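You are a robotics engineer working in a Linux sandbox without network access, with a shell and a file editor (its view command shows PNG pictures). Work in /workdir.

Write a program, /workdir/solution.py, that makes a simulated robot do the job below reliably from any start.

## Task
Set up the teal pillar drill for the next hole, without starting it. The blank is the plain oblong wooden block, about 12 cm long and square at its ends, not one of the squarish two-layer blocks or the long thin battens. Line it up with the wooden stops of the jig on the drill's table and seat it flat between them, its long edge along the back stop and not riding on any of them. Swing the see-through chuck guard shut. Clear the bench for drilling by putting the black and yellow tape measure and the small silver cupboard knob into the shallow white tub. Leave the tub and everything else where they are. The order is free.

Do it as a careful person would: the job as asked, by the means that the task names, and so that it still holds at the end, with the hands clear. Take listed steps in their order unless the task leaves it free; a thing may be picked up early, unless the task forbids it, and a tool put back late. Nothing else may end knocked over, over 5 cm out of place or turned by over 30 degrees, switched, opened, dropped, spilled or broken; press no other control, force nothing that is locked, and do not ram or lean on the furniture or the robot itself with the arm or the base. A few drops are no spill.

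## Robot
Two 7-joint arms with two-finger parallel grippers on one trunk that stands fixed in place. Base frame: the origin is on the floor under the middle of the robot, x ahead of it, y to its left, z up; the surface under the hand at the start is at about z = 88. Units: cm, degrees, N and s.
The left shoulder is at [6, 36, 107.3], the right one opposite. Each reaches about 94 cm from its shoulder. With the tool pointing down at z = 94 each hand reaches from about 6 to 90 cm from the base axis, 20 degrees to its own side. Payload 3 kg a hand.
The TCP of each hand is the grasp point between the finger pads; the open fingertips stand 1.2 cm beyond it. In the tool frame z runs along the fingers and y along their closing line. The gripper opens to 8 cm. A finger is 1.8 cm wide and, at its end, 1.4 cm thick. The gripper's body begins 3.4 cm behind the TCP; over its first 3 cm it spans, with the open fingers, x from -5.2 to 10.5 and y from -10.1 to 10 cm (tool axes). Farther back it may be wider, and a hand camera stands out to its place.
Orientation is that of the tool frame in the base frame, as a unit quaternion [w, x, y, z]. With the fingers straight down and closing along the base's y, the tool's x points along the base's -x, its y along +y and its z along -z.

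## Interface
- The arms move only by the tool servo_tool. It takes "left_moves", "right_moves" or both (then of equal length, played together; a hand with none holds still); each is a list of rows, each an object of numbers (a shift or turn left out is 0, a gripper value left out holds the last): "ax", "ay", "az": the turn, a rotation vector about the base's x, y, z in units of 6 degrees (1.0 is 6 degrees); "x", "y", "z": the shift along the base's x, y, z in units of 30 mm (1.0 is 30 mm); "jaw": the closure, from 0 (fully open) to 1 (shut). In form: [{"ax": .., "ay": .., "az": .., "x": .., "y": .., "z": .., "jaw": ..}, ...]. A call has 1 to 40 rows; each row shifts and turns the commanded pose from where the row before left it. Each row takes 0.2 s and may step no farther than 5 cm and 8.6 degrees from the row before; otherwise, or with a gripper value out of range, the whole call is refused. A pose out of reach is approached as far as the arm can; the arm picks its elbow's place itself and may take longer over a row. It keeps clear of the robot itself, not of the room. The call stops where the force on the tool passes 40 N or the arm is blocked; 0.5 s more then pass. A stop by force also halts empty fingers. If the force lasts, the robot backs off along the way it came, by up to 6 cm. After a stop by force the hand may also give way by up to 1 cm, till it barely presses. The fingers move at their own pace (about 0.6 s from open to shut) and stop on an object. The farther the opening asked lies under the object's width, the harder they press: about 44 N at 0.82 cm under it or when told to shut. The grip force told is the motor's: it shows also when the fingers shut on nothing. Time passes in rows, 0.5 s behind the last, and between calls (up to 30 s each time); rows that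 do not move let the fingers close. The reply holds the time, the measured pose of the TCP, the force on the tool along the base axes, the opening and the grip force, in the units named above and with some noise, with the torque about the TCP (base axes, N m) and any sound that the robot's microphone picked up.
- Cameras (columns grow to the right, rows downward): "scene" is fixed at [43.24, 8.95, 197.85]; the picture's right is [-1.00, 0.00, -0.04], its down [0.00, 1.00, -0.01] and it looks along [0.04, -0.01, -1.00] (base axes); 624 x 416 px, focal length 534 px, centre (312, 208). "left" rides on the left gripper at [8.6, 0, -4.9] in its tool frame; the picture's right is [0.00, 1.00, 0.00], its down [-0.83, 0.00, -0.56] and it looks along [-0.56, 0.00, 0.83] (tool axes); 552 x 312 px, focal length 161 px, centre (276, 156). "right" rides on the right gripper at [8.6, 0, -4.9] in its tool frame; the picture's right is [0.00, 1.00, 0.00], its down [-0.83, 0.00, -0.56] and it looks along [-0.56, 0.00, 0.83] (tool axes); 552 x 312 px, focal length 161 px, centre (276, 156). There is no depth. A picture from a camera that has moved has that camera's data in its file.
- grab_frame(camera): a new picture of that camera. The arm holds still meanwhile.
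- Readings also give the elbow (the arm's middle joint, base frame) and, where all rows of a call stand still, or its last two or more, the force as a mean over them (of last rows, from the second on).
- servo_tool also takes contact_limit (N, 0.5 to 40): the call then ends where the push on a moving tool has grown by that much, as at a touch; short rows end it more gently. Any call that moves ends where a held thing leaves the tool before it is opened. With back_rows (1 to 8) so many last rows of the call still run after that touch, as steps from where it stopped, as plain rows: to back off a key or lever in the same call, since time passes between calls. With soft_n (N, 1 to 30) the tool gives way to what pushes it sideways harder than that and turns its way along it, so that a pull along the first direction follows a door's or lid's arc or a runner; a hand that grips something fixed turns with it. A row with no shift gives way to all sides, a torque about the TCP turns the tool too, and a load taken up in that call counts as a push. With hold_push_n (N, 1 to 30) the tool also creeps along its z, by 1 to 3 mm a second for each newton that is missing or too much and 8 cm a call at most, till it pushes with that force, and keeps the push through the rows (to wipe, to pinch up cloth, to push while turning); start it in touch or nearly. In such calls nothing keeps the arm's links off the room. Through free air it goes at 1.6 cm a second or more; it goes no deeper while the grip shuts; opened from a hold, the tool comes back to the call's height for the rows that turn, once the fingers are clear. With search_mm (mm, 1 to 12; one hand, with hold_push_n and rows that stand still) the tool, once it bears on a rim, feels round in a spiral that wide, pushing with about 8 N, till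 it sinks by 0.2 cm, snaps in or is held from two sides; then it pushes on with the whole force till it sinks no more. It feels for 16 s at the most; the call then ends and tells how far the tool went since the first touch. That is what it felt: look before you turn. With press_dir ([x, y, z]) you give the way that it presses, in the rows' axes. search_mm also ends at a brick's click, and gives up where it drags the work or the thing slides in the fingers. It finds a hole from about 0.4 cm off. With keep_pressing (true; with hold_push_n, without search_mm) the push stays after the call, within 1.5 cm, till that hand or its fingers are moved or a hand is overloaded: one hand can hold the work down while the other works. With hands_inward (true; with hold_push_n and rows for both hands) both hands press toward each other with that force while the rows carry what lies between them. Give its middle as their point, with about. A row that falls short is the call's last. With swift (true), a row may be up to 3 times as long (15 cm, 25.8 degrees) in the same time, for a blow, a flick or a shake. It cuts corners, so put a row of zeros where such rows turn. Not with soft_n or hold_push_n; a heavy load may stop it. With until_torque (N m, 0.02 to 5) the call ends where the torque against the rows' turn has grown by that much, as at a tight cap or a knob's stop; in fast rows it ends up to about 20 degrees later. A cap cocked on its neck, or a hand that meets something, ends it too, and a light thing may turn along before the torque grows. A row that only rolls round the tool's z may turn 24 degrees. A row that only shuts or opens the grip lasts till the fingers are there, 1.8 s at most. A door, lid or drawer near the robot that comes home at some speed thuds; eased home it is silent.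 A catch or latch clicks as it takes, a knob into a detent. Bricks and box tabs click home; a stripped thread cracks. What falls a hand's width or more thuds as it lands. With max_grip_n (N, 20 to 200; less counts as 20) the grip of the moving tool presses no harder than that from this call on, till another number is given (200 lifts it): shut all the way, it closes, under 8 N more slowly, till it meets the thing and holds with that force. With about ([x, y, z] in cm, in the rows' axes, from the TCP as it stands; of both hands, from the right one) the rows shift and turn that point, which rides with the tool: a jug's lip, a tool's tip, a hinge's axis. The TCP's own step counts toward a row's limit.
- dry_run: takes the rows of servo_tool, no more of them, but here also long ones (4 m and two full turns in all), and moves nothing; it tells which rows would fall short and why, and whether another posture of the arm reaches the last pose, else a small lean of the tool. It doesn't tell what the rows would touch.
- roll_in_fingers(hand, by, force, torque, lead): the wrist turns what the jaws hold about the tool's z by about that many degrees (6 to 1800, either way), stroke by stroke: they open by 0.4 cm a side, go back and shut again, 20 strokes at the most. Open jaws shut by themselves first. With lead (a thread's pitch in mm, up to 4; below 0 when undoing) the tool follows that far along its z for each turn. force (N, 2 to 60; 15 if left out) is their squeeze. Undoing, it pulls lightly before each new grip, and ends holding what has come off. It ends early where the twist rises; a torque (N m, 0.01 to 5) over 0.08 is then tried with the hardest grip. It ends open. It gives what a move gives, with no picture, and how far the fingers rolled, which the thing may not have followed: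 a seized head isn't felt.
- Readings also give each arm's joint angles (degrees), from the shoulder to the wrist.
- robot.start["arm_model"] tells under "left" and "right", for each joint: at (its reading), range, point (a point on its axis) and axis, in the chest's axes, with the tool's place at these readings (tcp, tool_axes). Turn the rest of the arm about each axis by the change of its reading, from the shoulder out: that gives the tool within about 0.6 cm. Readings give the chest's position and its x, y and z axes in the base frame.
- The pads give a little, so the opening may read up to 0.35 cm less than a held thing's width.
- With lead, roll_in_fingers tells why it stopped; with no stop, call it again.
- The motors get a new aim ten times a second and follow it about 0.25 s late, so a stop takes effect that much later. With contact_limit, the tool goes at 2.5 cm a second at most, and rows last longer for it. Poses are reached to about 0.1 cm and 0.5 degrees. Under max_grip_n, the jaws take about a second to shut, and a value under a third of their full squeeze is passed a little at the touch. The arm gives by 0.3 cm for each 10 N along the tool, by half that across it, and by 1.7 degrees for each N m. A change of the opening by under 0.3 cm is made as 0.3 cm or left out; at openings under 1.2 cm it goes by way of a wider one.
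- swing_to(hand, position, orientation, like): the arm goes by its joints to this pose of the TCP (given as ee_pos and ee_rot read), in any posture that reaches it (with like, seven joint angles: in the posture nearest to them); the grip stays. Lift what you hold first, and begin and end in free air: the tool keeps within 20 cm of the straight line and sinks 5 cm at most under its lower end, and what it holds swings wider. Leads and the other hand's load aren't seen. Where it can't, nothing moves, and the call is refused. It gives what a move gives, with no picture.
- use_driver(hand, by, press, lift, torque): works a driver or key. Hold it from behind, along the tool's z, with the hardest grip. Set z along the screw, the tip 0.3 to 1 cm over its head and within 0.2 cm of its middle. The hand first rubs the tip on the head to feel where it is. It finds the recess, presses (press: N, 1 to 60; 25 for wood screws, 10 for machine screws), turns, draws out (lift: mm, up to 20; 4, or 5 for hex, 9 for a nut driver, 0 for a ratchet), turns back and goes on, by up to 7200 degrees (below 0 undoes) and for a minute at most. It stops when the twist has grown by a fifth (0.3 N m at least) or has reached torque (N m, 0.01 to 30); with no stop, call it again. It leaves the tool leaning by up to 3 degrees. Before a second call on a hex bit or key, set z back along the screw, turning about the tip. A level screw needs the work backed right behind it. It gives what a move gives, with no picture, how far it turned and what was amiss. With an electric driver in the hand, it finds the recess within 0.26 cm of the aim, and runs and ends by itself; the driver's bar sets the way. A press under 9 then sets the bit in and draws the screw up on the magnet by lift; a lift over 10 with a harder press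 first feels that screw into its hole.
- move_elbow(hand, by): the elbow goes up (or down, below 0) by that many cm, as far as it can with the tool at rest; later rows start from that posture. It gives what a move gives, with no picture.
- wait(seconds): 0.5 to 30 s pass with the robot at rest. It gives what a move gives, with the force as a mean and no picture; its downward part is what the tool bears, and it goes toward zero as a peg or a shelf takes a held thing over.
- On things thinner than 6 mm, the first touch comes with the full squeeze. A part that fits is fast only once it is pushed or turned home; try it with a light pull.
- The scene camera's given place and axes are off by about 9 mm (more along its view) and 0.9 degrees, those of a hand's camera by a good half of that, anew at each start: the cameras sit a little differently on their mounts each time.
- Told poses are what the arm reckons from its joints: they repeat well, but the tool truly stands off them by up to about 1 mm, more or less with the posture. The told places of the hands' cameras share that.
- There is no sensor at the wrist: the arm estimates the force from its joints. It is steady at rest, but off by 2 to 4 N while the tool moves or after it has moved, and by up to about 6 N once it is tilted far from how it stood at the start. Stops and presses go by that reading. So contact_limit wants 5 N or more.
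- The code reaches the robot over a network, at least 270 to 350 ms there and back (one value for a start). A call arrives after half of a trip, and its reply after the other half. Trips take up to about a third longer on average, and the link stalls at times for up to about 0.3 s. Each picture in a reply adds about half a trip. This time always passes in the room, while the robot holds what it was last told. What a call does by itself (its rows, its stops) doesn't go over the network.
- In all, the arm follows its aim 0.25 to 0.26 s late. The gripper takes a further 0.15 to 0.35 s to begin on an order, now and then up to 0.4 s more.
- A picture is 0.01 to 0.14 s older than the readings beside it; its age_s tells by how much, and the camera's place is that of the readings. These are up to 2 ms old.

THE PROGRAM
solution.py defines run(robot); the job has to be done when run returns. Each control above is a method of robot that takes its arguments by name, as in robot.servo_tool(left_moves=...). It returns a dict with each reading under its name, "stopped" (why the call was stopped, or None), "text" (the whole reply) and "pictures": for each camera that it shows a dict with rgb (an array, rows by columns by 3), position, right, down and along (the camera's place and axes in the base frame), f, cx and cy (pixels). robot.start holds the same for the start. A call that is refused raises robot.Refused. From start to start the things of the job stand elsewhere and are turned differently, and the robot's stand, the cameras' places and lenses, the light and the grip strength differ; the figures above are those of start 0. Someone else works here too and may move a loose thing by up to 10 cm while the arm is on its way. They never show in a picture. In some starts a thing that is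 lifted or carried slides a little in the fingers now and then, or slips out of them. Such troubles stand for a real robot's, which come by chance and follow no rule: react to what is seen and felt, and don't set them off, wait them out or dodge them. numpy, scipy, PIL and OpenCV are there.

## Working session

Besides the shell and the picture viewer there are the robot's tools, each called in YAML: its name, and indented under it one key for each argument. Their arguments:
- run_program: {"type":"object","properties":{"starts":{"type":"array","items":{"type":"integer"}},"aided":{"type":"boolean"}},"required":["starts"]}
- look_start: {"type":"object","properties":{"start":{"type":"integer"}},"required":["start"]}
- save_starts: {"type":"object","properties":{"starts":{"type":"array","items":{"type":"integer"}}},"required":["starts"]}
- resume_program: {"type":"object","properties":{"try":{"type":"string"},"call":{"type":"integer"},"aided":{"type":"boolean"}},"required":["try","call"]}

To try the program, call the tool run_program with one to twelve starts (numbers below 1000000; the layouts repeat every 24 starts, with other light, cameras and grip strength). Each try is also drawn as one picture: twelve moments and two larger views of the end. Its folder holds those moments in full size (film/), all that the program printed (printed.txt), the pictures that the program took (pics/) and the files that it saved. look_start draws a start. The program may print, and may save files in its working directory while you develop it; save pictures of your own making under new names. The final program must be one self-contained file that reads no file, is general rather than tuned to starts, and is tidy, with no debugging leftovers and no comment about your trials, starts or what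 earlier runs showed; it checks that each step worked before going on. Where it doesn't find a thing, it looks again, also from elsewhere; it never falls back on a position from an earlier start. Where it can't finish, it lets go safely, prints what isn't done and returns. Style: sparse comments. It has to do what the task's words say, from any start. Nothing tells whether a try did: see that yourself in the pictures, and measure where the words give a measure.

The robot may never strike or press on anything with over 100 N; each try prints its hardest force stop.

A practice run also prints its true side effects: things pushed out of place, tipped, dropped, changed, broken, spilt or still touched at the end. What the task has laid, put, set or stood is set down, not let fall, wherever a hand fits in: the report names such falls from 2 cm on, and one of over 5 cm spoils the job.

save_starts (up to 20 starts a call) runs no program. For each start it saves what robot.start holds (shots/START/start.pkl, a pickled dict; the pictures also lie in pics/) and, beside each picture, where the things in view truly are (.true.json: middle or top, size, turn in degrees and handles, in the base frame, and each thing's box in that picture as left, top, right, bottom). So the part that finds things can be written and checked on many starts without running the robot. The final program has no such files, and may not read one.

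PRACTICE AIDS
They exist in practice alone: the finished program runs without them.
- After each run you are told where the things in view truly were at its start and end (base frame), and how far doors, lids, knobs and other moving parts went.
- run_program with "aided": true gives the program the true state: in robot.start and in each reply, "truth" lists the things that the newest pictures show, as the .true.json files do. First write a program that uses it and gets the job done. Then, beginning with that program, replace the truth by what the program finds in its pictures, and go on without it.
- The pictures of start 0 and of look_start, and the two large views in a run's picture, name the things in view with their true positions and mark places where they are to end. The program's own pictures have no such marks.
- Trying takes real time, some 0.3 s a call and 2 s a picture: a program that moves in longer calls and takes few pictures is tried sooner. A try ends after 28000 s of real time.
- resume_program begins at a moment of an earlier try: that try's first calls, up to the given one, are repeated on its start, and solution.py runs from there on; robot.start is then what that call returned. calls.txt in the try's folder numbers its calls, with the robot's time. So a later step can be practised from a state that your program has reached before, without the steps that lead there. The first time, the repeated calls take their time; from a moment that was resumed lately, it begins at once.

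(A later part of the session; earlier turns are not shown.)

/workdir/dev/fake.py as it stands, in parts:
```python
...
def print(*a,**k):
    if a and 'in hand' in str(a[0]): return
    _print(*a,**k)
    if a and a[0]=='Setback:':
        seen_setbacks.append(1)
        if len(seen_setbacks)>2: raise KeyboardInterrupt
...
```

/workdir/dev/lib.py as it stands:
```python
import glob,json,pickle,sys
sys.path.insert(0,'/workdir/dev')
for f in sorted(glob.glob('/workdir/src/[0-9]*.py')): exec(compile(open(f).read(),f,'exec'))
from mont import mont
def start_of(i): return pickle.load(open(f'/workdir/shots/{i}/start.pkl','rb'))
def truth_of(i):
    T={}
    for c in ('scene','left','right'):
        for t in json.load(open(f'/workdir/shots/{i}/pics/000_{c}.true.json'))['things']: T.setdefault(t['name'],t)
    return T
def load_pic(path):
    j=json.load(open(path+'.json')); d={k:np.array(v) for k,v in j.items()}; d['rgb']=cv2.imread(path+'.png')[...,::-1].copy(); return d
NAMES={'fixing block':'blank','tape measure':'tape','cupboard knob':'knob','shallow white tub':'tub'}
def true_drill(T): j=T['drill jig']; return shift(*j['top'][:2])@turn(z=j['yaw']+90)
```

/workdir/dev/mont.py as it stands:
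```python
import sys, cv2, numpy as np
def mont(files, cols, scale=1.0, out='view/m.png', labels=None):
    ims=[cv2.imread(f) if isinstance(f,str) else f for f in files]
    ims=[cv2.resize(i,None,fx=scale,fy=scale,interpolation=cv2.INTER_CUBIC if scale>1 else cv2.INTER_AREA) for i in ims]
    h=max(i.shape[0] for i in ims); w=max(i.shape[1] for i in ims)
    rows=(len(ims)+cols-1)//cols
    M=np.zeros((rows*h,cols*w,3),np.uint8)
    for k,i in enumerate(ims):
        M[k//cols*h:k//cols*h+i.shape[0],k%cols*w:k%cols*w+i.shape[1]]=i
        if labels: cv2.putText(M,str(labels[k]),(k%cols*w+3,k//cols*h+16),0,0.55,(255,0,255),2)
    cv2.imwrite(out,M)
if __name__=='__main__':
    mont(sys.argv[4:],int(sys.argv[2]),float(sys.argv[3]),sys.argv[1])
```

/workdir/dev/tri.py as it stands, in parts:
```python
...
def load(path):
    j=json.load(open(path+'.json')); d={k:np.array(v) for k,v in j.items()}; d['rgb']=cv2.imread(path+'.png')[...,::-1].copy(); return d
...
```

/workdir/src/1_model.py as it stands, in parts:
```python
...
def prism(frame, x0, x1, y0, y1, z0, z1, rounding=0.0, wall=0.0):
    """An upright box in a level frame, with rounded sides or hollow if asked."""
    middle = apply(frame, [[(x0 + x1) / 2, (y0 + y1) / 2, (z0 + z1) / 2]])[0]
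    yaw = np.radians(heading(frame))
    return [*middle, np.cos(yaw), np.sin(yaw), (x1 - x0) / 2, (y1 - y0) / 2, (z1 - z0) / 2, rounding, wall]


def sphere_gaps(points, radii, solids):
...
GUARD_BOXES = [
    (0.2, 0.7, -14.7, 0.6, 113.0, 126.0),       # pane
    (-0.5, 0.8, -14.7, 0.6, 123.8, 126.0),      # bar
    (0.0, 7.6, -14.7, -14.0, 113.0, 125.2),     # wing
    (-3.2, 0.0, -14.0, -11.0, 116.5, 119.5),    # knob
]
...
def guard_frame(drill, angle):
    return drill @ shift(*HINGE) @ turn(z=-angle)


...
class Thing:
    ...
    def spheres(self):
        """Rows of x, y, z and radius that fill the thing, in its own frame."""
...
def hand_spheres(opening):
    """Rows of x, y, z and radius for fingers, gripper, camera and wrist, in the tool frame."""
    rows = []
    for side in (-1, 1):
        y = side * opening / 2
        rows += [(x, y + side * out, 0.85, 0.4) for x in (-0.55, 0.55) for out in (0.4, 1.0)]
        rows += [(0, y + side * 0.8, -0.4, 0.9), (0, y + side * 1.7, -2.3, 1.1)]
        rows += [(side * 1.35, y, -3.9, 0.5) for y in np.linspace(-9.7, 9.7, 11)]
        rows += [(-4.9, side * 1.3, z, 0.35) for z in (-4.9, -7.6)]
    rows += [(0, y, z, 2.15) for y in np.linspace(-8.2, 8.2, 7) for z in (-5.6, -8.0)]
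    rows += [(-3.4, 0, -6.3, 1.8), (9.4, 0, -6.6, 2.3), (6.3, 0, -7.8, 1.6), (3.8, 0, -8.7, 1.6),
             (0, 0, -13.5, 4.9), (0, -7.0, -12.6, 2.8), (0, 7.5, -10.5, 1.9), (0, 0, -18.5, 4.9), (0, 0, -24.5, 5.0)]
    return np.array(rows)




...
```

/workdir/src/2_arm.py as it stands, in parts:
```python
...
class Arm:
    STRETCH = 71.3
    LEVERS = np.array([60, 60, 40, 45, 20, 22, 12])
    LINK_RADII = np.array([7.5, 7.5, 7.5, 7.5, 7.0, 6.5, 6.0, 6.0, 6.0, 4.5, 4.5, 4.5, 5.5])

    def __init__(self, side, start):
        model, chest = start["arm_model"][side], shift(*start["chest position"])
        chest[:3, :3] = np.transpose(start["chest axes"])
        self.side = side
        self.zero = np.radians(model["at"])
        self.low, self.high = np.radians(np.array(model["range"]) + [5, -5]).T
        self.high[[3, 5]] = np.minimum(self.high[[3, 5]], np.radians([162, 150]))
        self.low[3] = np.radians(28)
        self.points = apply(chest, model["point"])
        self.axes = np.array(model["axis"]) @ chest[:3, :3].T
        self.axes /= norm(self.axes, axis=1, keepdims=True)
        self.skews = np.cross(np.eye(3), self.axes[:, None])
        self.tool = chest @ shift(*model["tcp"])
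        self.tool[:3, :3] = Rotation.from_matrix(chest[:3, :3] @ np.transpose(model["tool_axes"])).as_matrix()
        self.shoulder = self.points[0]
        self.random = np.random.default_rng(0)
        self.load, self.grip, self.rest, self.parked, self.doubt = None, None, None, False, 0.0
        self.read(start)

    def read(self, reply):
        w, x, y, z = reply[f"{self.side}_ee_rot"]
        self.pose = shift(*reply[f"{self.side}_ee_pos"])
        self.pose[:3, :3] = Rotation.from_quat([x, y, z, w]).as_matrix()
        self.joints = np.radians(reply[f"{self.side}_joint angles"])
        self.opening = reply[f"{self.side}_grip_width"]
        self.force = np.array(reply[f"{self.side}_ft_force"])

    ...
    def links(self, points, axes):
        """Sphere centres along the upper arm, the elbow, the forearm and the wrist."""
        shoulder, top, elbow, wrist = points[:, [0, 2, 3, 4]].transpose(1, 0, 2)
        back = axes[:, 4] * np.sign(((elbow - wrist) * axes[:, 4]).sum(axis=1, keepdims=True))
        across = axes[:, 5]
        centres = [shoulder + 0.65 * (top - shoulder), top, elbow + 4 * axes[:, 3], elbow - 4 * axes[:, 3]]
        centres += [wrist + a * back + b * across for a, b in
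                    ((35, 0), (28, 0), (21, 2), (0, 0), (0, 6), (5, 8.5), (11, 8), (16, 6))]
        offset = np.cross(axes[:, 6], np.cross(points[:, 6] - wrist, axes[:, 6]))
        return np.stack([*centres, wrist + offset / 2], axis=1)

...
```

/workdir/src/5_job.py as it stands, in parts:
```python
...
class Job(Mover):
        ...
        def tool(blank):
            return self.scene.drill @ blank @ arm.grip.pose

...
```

View /workdir/runs/010_start14/film.png

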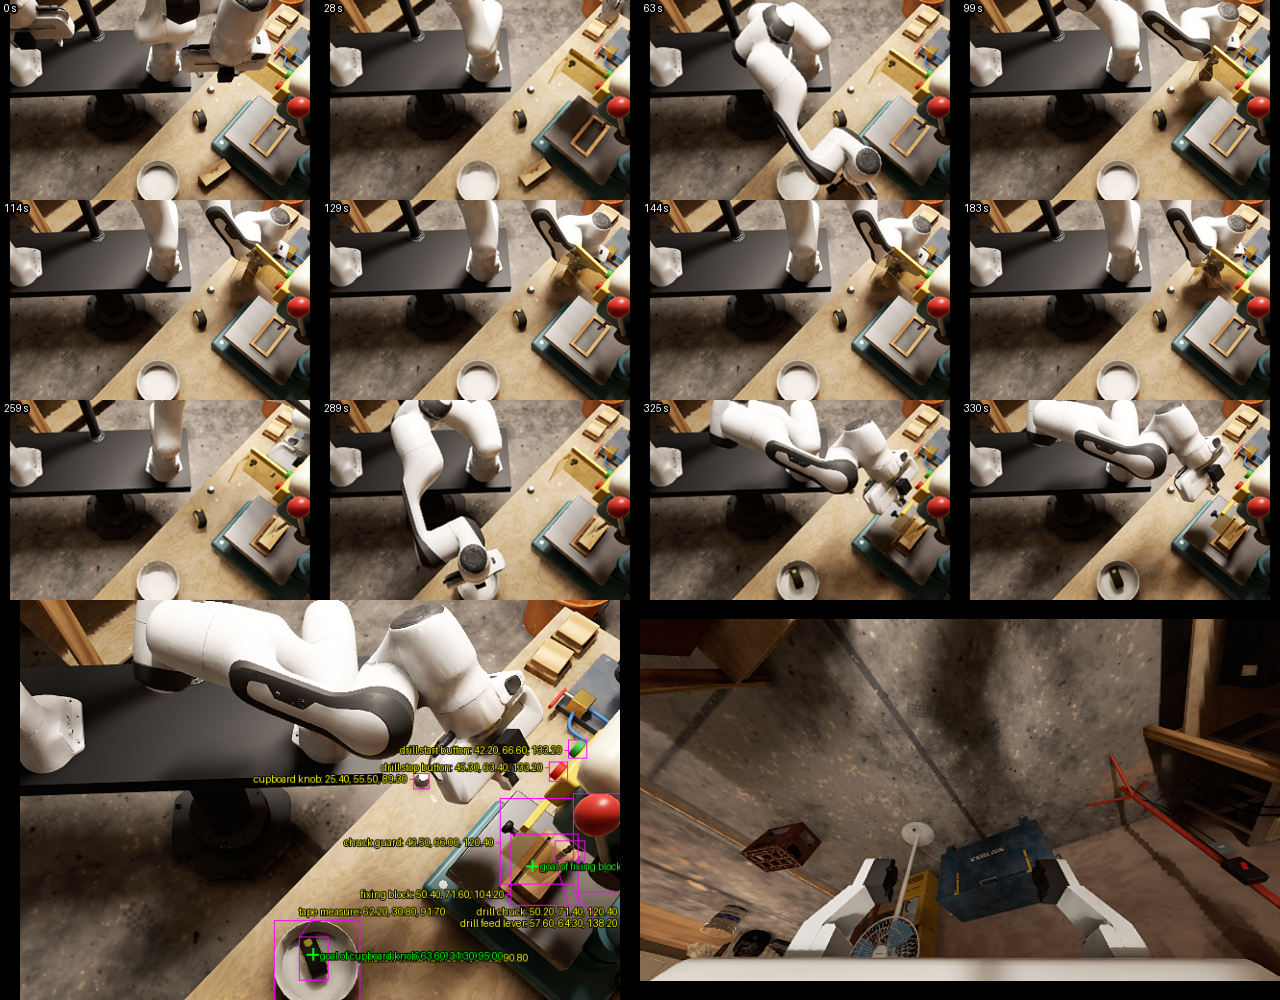

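```bash
cd /workdir && cat >> dev/lib.py <<'E'
def load_run(folder):
    """list of looks with pictures attached"""
    import os
    looks=json.load(open(folder+'/looks.json')); files=sorted(f[:-4] for f in glob.glob(folder+'/pics/*.png') if not os.path.basename(f).startswith('000'))
    k=0
    for L in looks:
        L['files']={}
        for n,c in L['pics']:
            if L['kind']=='begin': L['files'][c]=f'{folder}/pics/000_{c}'
            else:
                assert files[k].endswith(c),(files[k],c); L['files'][c]=files[k]; k+=1
        L['T']={t['name']:t for t in L['truth']}
    return looks
E
cat > dev/t1.py <<'E'
exec(open('/workdir/dev/lib.py').read())
np.set_printoptions(suppress=True,linewidth=200,precision=1)
def P(c,p):
    q=(p-c['position'])@np.c_[c['right'],c['down'],c['along']]; return q[:,:2]/np.maximum(q[:,2:],1)*c['f']+[c['cx'],c['cy']],q[:,2]
ims=[]
for i,calls in ((2,[202]),(14,[49,52,55,70])):
    looks=load_run(f'runs/010_start{i}'); s=start_of(i); D=true_drill(truth_of(i)); a=Arm('left',s)
    for L in looks:
        if any(n in calls for n,c in L['pics']):
            q=np.array(L['arms']['left']['joints']); g=L['T']['chuck guard']['now']
            G=[prism(guard_frame(D,g),*b) for b in GUARD_BOXES]
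            cen,r=a.spheres(q[None],hand_spheres(6)); gaps=sphere_gaps(cen,r,G)[0]
            print(i,L['pics'],g,np.degrees(q),'links',gaps[-13:],'hand',gaps[:-13].min(),gaps[:-13].argmin())
            if 'scene' in L['files'] and len(ims)<2 and (i==2 or True):
                c=load_pic(L['files']['scene']); im=cv2.resize(c['rgb'][...,::-1],None,fx=1.5,fy=1.5); px,z=P(c,cen[0])
                for p,rr,zz in zip(px,r,z):
                    if rr>2.5: cv2.circle(im,tuple((p*1.5).astype(int)),int(rr/zz*c['f']*1.5),(255,0,0),1)
                ims.append(im)
mont(ims,2,1,'view/a.png')
E
python dev/t1.py
```

```text
2 [[202, 'left'], [203, 'scene']] 100.0 [  77.8   64.8 -115.1  158.    75.    67.9  -66.6] links [43.7 51.9 46.4 47.7 42.9 36.6 30.4 10.  10.9 17.8 23.3 27.6  6.2] hand 1.307960605621338 58
14 [[49, 'left'], [50, 'scene']] 91.6 [-90.9 -41.6  24.5 160.1  16.8  57.  -79.5] links [36.3 42.4 38.3 35.6 32.  26.4 22.2  6.  11.3 16.9 19.7 21.9  4.8] hand 3.6640306472778317 56
14 [[52, 'left'], [53, 'scene']] 95.8 [-91.9 -36.   22.7 160.1  14.5  52.5 -90.5] links [34.5 40.2 36.2 33.3 29.8 24.2 20.5  6.3 11.3 17.  19.2 20.8  4.7] hand 4.67392406463623 59
14 [[55, 'left'], [56, 'scene']] 97.3 [-87.2 -30.1  15.7 159.3  10.2  48.7 -97.9] links [33.7 39.1 35.3 32.  28.9 23.6 19.8  6.4 11.8 17.5 19.3 20.4  5.3] hand 5.884180641174316 59
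14 [[70, 'left'], [71, 'scene']] 100.0 [ -86.6  -19.5   13.4  155.3    6.7   42.6 -107.6] links [30.9 35.4 31.7 27.9 25.4 20.2 16.5  5.5 11.3 16.2 17.7 17.9  5.4] hand 7.128544425964355 59
```

View /workdir/view/a.png

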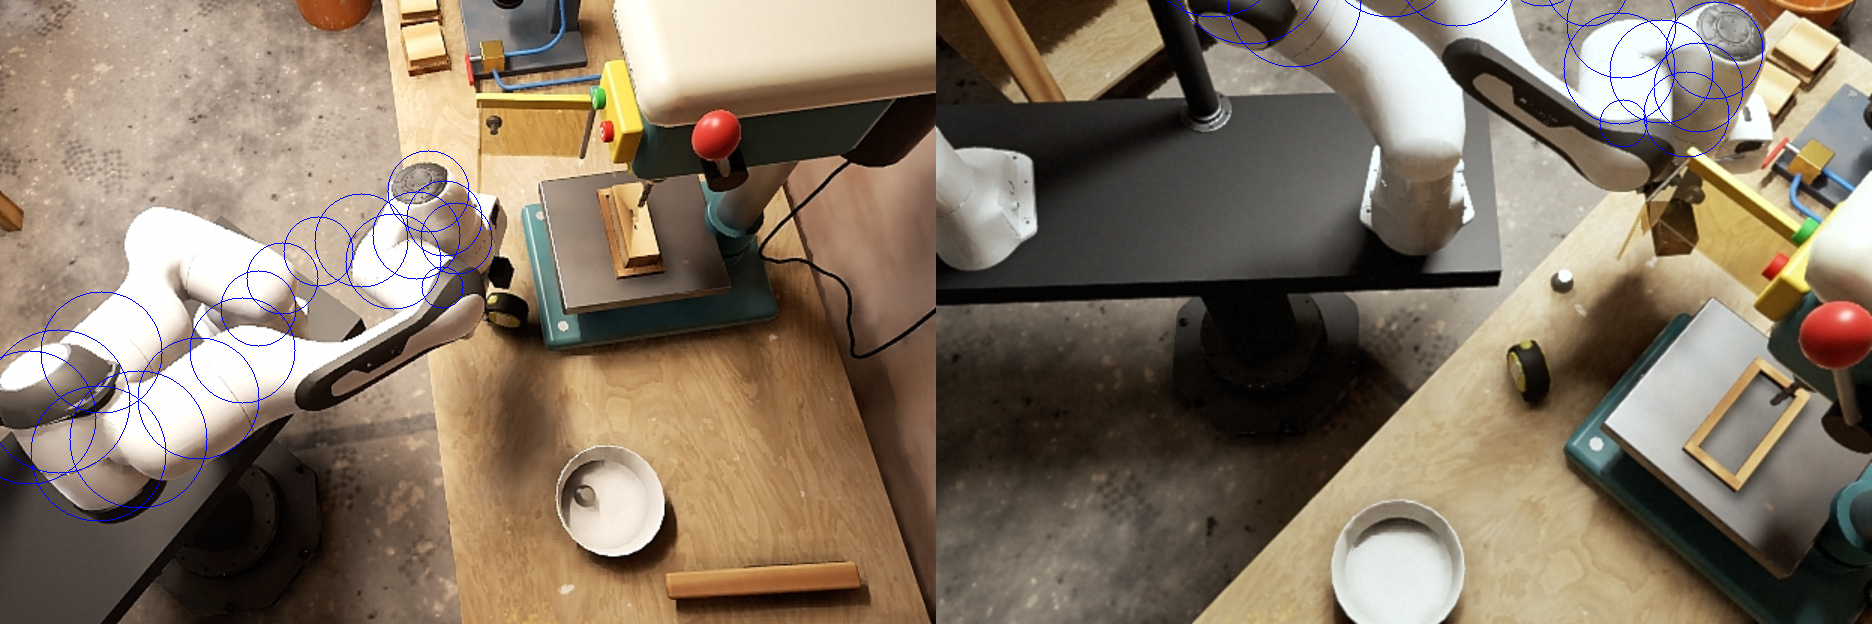

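```bash
cd /workdir && sed -i 's/across = axes\[:, 5\]/across = -axes[:, 5]/' src/2_arm.py && cat > dev/t1.py <<'E'
exec(open('/workdir/dev/lib.py').read())
np.set_printoptions(suppress=True,linewidth=200,precision=1)
def P(c,p):
    q=(p-c['position'])@np.c_[c['right'],c['down'],c['along']]; return q[:,:2]/np.maximum(q[:,2:],1)*c['f']+[c['cx'],c['cy']],q[:,2]
ims=[]
for i,ks in ((2,[202]),(14,[49]),(7,[0]),(7,[1]),(5,[0]),(3,[0])):
    looks=[L for L in load_run(f'runs/010_start{i}') if 'scene' in L['files']]; s=start_of(i)
    L=[L for L in looks if any(n in ks for n,c in L['pics'])][0] if ks[0]>5 else looks[[2,5][ks[0]]]
    c=load_pic(L['files']['scene']); im=c['rgb'][...,::-1].copy()
    for side in ('left','right'):
        a=Arm(side,s); q=np.array(L['arms'][side]['joints']); cen,r=a.spheres(q[None],hand_spheres(6)); px,z=P(c,cen[0])
        for p,rr,zz in zip(px,r,z):
            if rr>2.5: cv2.circle(im,tuple((p).astype(int)),int(rr/zz*c['f']),(255,0,0) if side=='left' else (0,0,255),1)
    ims.append(im)
mont(ims,3,1,'view/a.png')
E
python dev/t1.py
```

```text
(no output)
```

View /workdir/view/a.png

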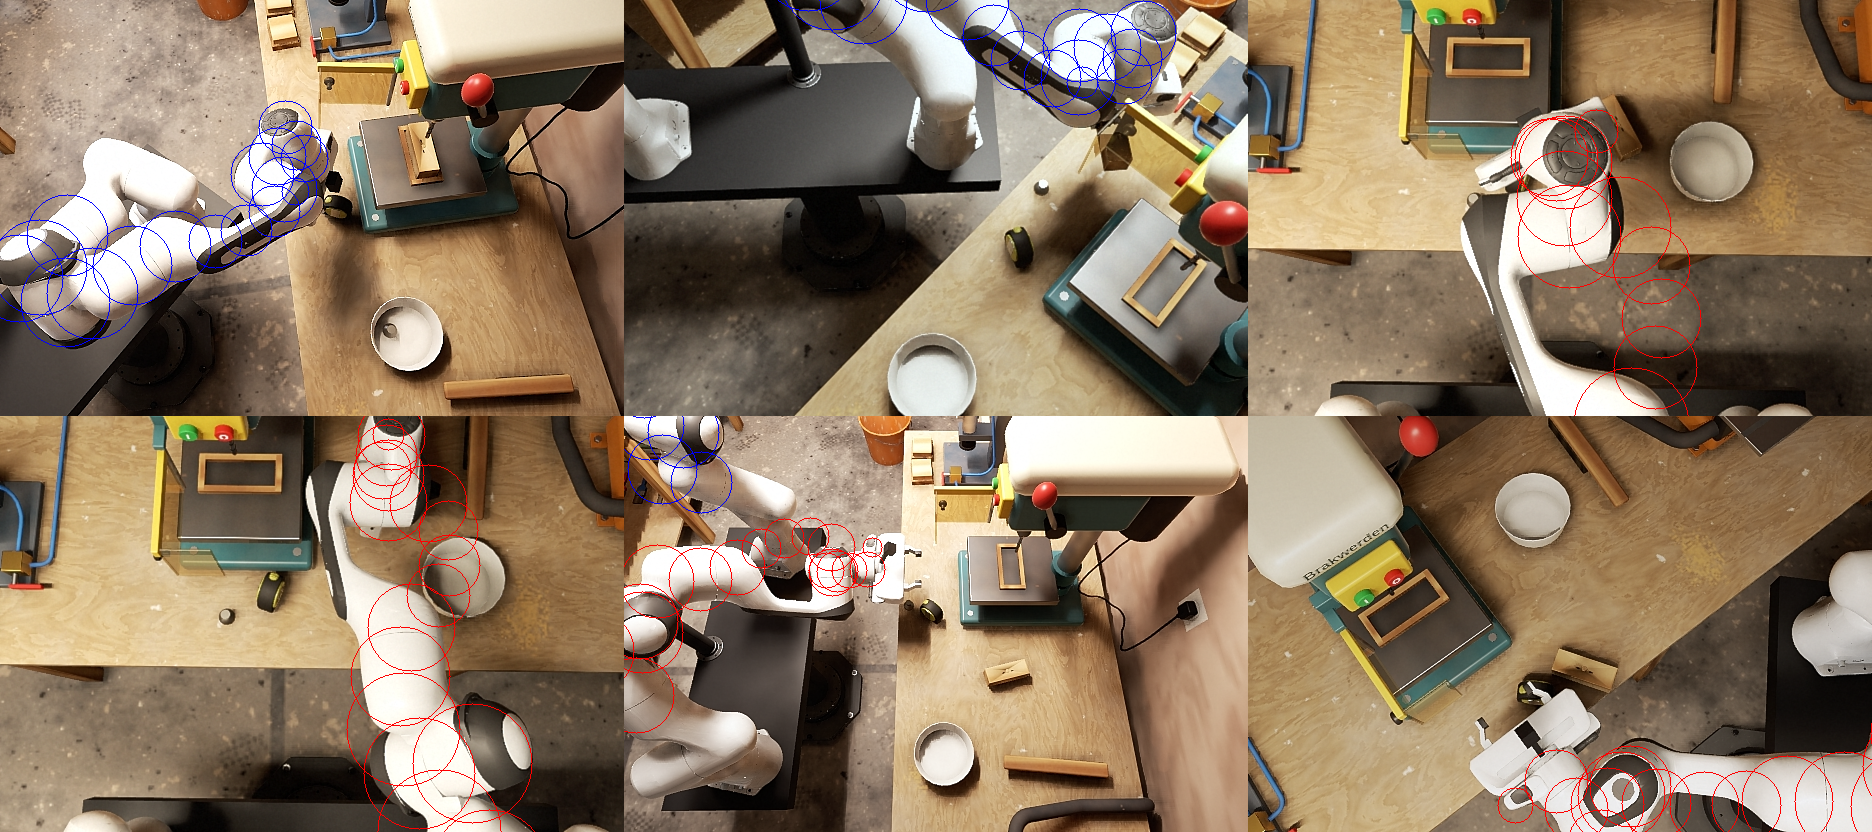

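```bash
cd /workdir && python - <<'E'
p='/workdir/src/2_arm.py'; s=open(p).read()
s=s.replace("""        across = -axes[:, 5]
""","""        across = axes[:, 5] * self.bulge
""")
s=s.replace("""        self.shoulder = self.points[0]
""","""        self.shoulder = self.points[0]
        self.bulge = np.sign(np.cross(self.points[6] - self.points[4], self.tool[:3, 2]) @ self.axes[5])
""")
s=s.replace("((35, 0), (28, 0), (21, 2), (0, 0), (0, 6), (5, 8.5), (11, 8), (16, 6))","((35, 0), (28, 0), (21, 2), (0, 0), (-0.5, 8), (5, 9), (11, 8.5), (16, 6.5))")
s=s.replace("elbow + 4 * axes[:, 3], elbow - 4 * axes[:, 3]","elbow + 5 * axes[:, 3], elbow - 5 * axes[:, 3]")
s=s.replace("6.0, 6.0, 6.0, 4.5, 4.5, 4.5, 5.5]","6.0, 6.0, 5.5, 4.5, 4.5, 4.5, 5.5]")
open(p,'w').write(s)
E
python dev/t1.py; python -c "
exec(open('/workdir/dev/lib.py').read())
for i in (0,5): print([Arm(k,start_of(i)).bulge for k in ('left','right')])"
```

```text
[np.float64(1.0), np.float64(1.0)]
[np.float64(1.0), np.float64(1.0)]
```

View /workdir/view/a.png

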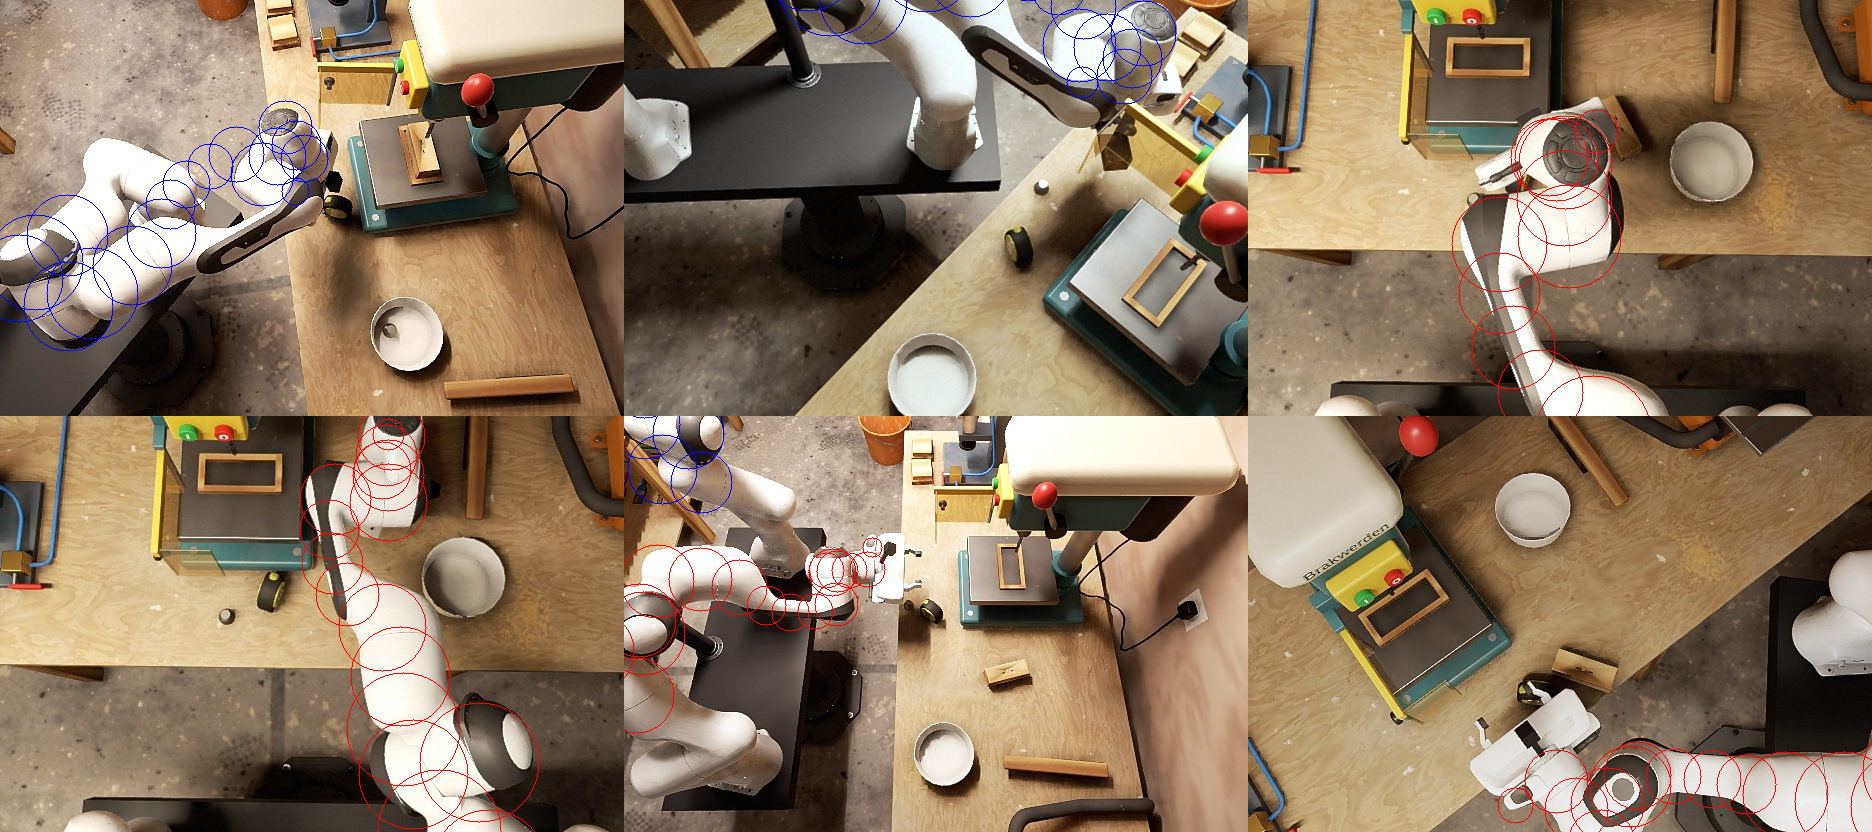

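```bash
cd /workdir && python - <<'E'
p='/workdir/src/2_arm.py'; s=open(p).read()
s=s.replace("""        self.bulge = np.sign(np.cross(self.points[6] - self.points[4], self.tool[:3, 2]) @ self.axes[5])
""","""        self.mirror = 1 if side == "right" else -1
""").replace("self.bulge","self.mirror")
open(p,'w').write(s)
p='/workdir/src/1_model.py'; s=open(p).read()
s=s.replace("""        rows += [(-4.9, side * 1.3, z, 0.35) for z in (-4.9, -7.6)]
""","""        rows += [(-4.9, side * 1.3, z, 0.35) for z in (-4.9, -7.6)]
        rows += [(0, side * 7.0, -12.6, 2.8), (0, side * 7.5, -10.5, 1.9)]
""").replace("(0, 0, -13.5, 4.9), (0, -7.0, -12.6, 2.8), (0, 7.5, -10.5, 1.9), ","(0, 0, -13.5, 4.9), ")
open(p,'w').write(s)
E
export OMP_NUM_THREADS=1; (python dev/fake.py 0 1 2 3 4 5 6 7 8 9 10 11 > /tmp/a.txt 2>&1 &  python dev/fake.py 12 13 14 15 16 17 19 20 21 22 23 > /tmp/b.txt 2>&1; wait); cat /tmp/a.txt /tmp/b.txt | grep -E "==|Setback|GAVE|Not done|NONE|Insertion|SHORT|carry|Error" | awk '/carry/{ if ($7>70 || $13>10 || $15>35) print; next} {print}' | cut -c1-120
```

```text
== start 0
       right Insertion(side=-1, roll=0, front=6) 5.7
== start 1
       right Insertion(side=-1, roll=0, front=6) 5.2
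== start 2
       left Insertion(side=-1, roll=0, front=6) 3.3
== start 3
       right Insertion(side=-1, roll=0, front=6) 3.8
== start 4
       right Insertion(side=-1, roll=8, front=6) 11.7
== start 5
       right Insertion(side=-1, roll=8, front=6) 12.7
== start 6
       left Insertion(side=1, roll=4, front=6) 11.9
      carry blank left n 13 len 80 hmax 18 umin -29 risky 0 tilt 11 5s
== start 7
       right Insertion(side=-1, roll=0, front=6) 4.6
== start 8
       right Insertion(side=-1, roll=0, front=6) 4.6
      carry knob right n 4 len 47 hmax 10 umin -29 risky 11 tilt 4 0s
== start 9
       right Insertion(side=-1, roll=0, front=6) 5.3
== start 10
       right Insertion(side=-1, roll=0, front=6) 4.8
== start 11
       right Insertion(side=-1, roll=0, front=6) 3.7
== start 12
       left Insertion(side=1, roll=4, front=6) 12.7
== start 13
       right Insertion(side=-1, roll=8, front=6) 11.3
== start 14
       left Insertion(side=-1, roll=0, front=6) 4.2
      carry knob left n 15 len 81 hmax 15 umin -32 risky 42 tilt 28 8s
== start 15
       left Insertion(side=1, roll=0, front=6) 10.3
      carry blank left n 16 len 88 hmax 17 umin -29 risky 0 tilt 64 9s
== start 16
       left Insertion(side=1, roll=0, front=6) 11.3
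      carry blank left n 12 len 91 hmax 17 umin -27 risky 0 tilt 47 4s
== start 17
       left Insertion(side=1, roll=4, front=6) 11.9
== start 19
       left Insertion(side=1, roll=0, front=6) 9.8
      carry blank left n 11 len 97 hmax 17 umin -26 risky 0 tilt 55 5s
== start 20
       right Insertion(side=-1, roll=0, front=6) 4.5
== start 21
       left Insertion(side=1, roll=4, front=6) 13.7
      carry blank left n 15 len 94 hmax 18 umin -36 risky 54 tilt 49 4s
== start 22
       right Insertion(side=-1, roll=0, front=6) 4.6
== start 23
       left Insertion(side=1, roll=4, front=6) 12.4
```

```bash
cd /workdir && cat > dev/t1.py <<'E'
exec(open('/workdir/dev/lib.py').read())
looks=load_run(sys.argv[1]); fs=[];lab=[]
for k,L in enumerate(looks):
    for c,f in L['files'].items():
        if c!='scene': fs.append(f+'.png'); lab.append(f"{k} {L['kind']} {c}")
a,b=map(int,sys.argv[2:4]); print(len(fs))
mont(fs[a:b],int(sys.argv[4]),float(sys.argv[5]),'view/a.png',lab[a:b])
E
python dev/t1.py runs/010_start3 0 24 4 0.9
```

```text
24
```

View /workdir/view/a.png

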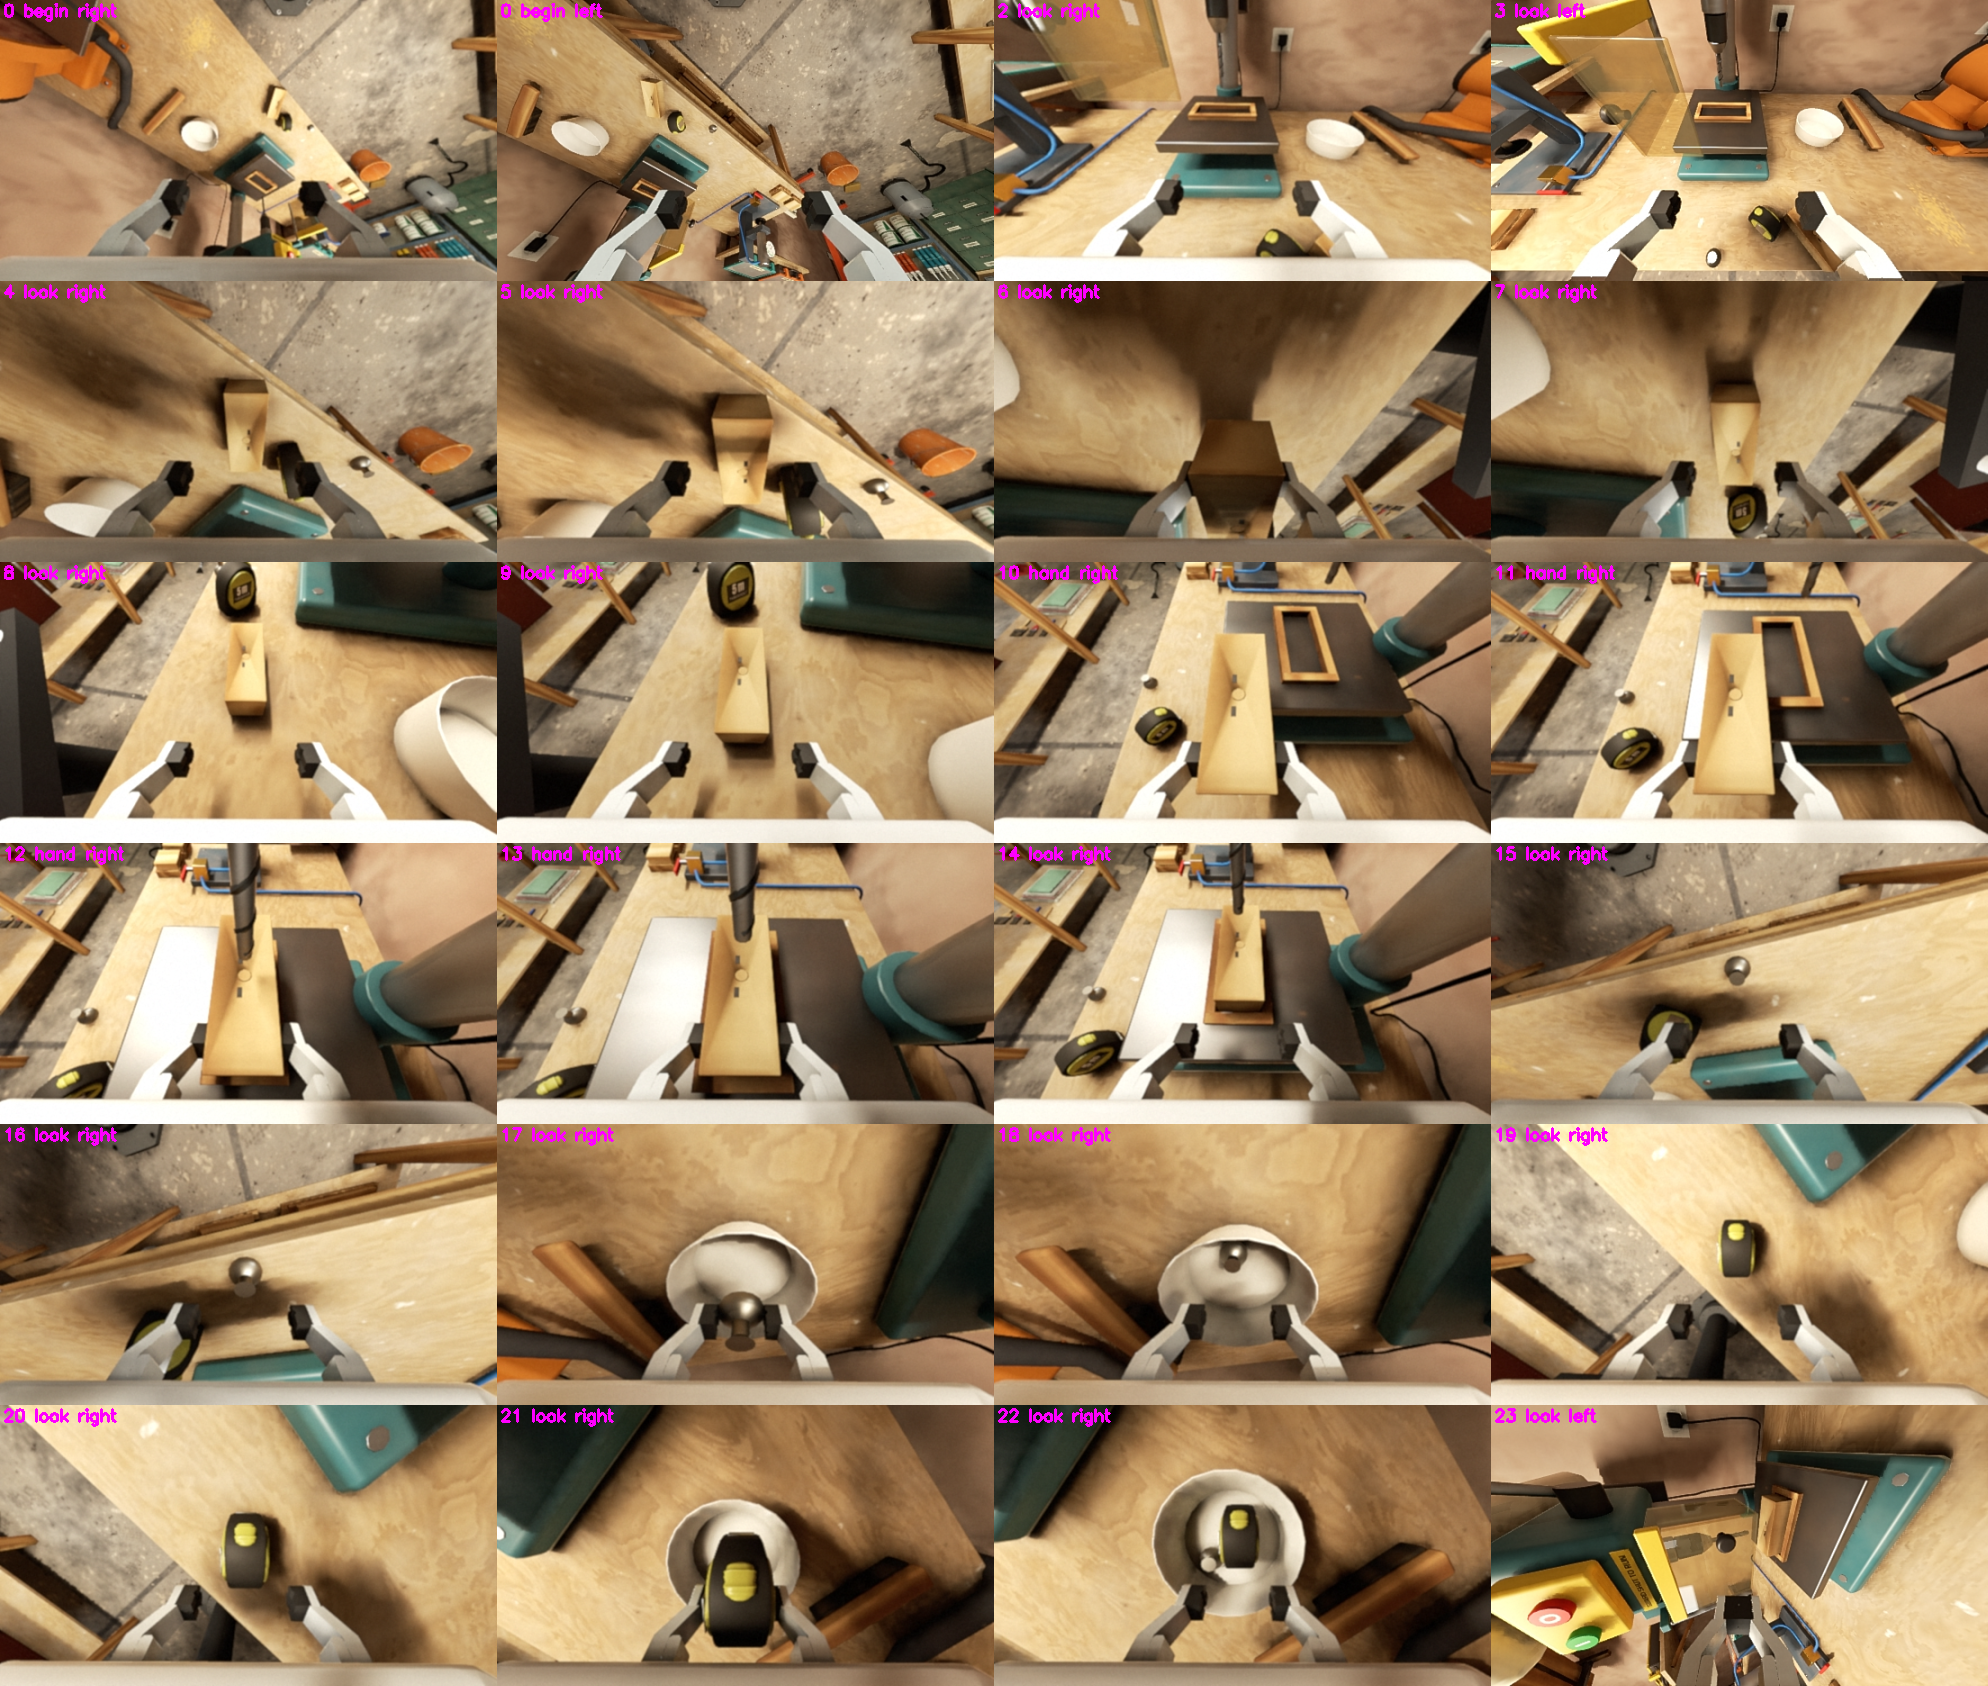

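```bash
cd /workdir && cat > dev/t1.py <<'E'
exec(open('/workdir/dev/lib.py').read())
ims=[]
for run,k,c,box in (('010_start3',19,'right',(230,90,330,190)),('010_start3',8,'right',(220,0,320,100)),('010_start3',16,'right',(220,120,320,220)),('010_start3',17,'right',(220,160,320,260)),('010_start3',11,'right',(100,130,200,230)),('010_start3',12,'right',(50,140,150,240)),('010_start3',18,'right',(210,100,310,200)),('010_start3',21,'right',(205,140,335,270))):
    L=load_run('runs/'+run)[k]; im=cv2.imread(L['files'][c]+'.png')[box[1]:box[3],box[0]:box[2]]; ims.append(cv2.resize(im,(400,400),interpolation=cv2.INTER_CUBIC))
for i in range(24):
    T=json.load(open(f'shots/{i}/pics/000_scene.true.json'))['things']; t=[t for t in T if t['name']=='cupboard knob']
    if t:
        b=t[0]['box']; x,y=(b[0]+b[2])//2,(b[1]+b[3])//2; im=cv2.copyMakeBorder(cv2.imread(f'shots/{i}/pics/000_scene.png'),40,40,40,40,0)[y+15:y+65,x+15:x+65]; ims.append(cv2.resize(im,(200,200),interpolation=cv2.INTER_CUBIC))
small=ims[8:]; small+=[small[0]*0]*(-len(small)%4)
ims=ims[:8]+[np.vstack([np.hstack(small[k:k+2]),np.hstack(small[k+2:k+4])]) for k in range(0,len(small),4)]
mont(ims[:12],4,1,'view/a.png')
E
python dev/t1.py
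```

```text
(no output)
```

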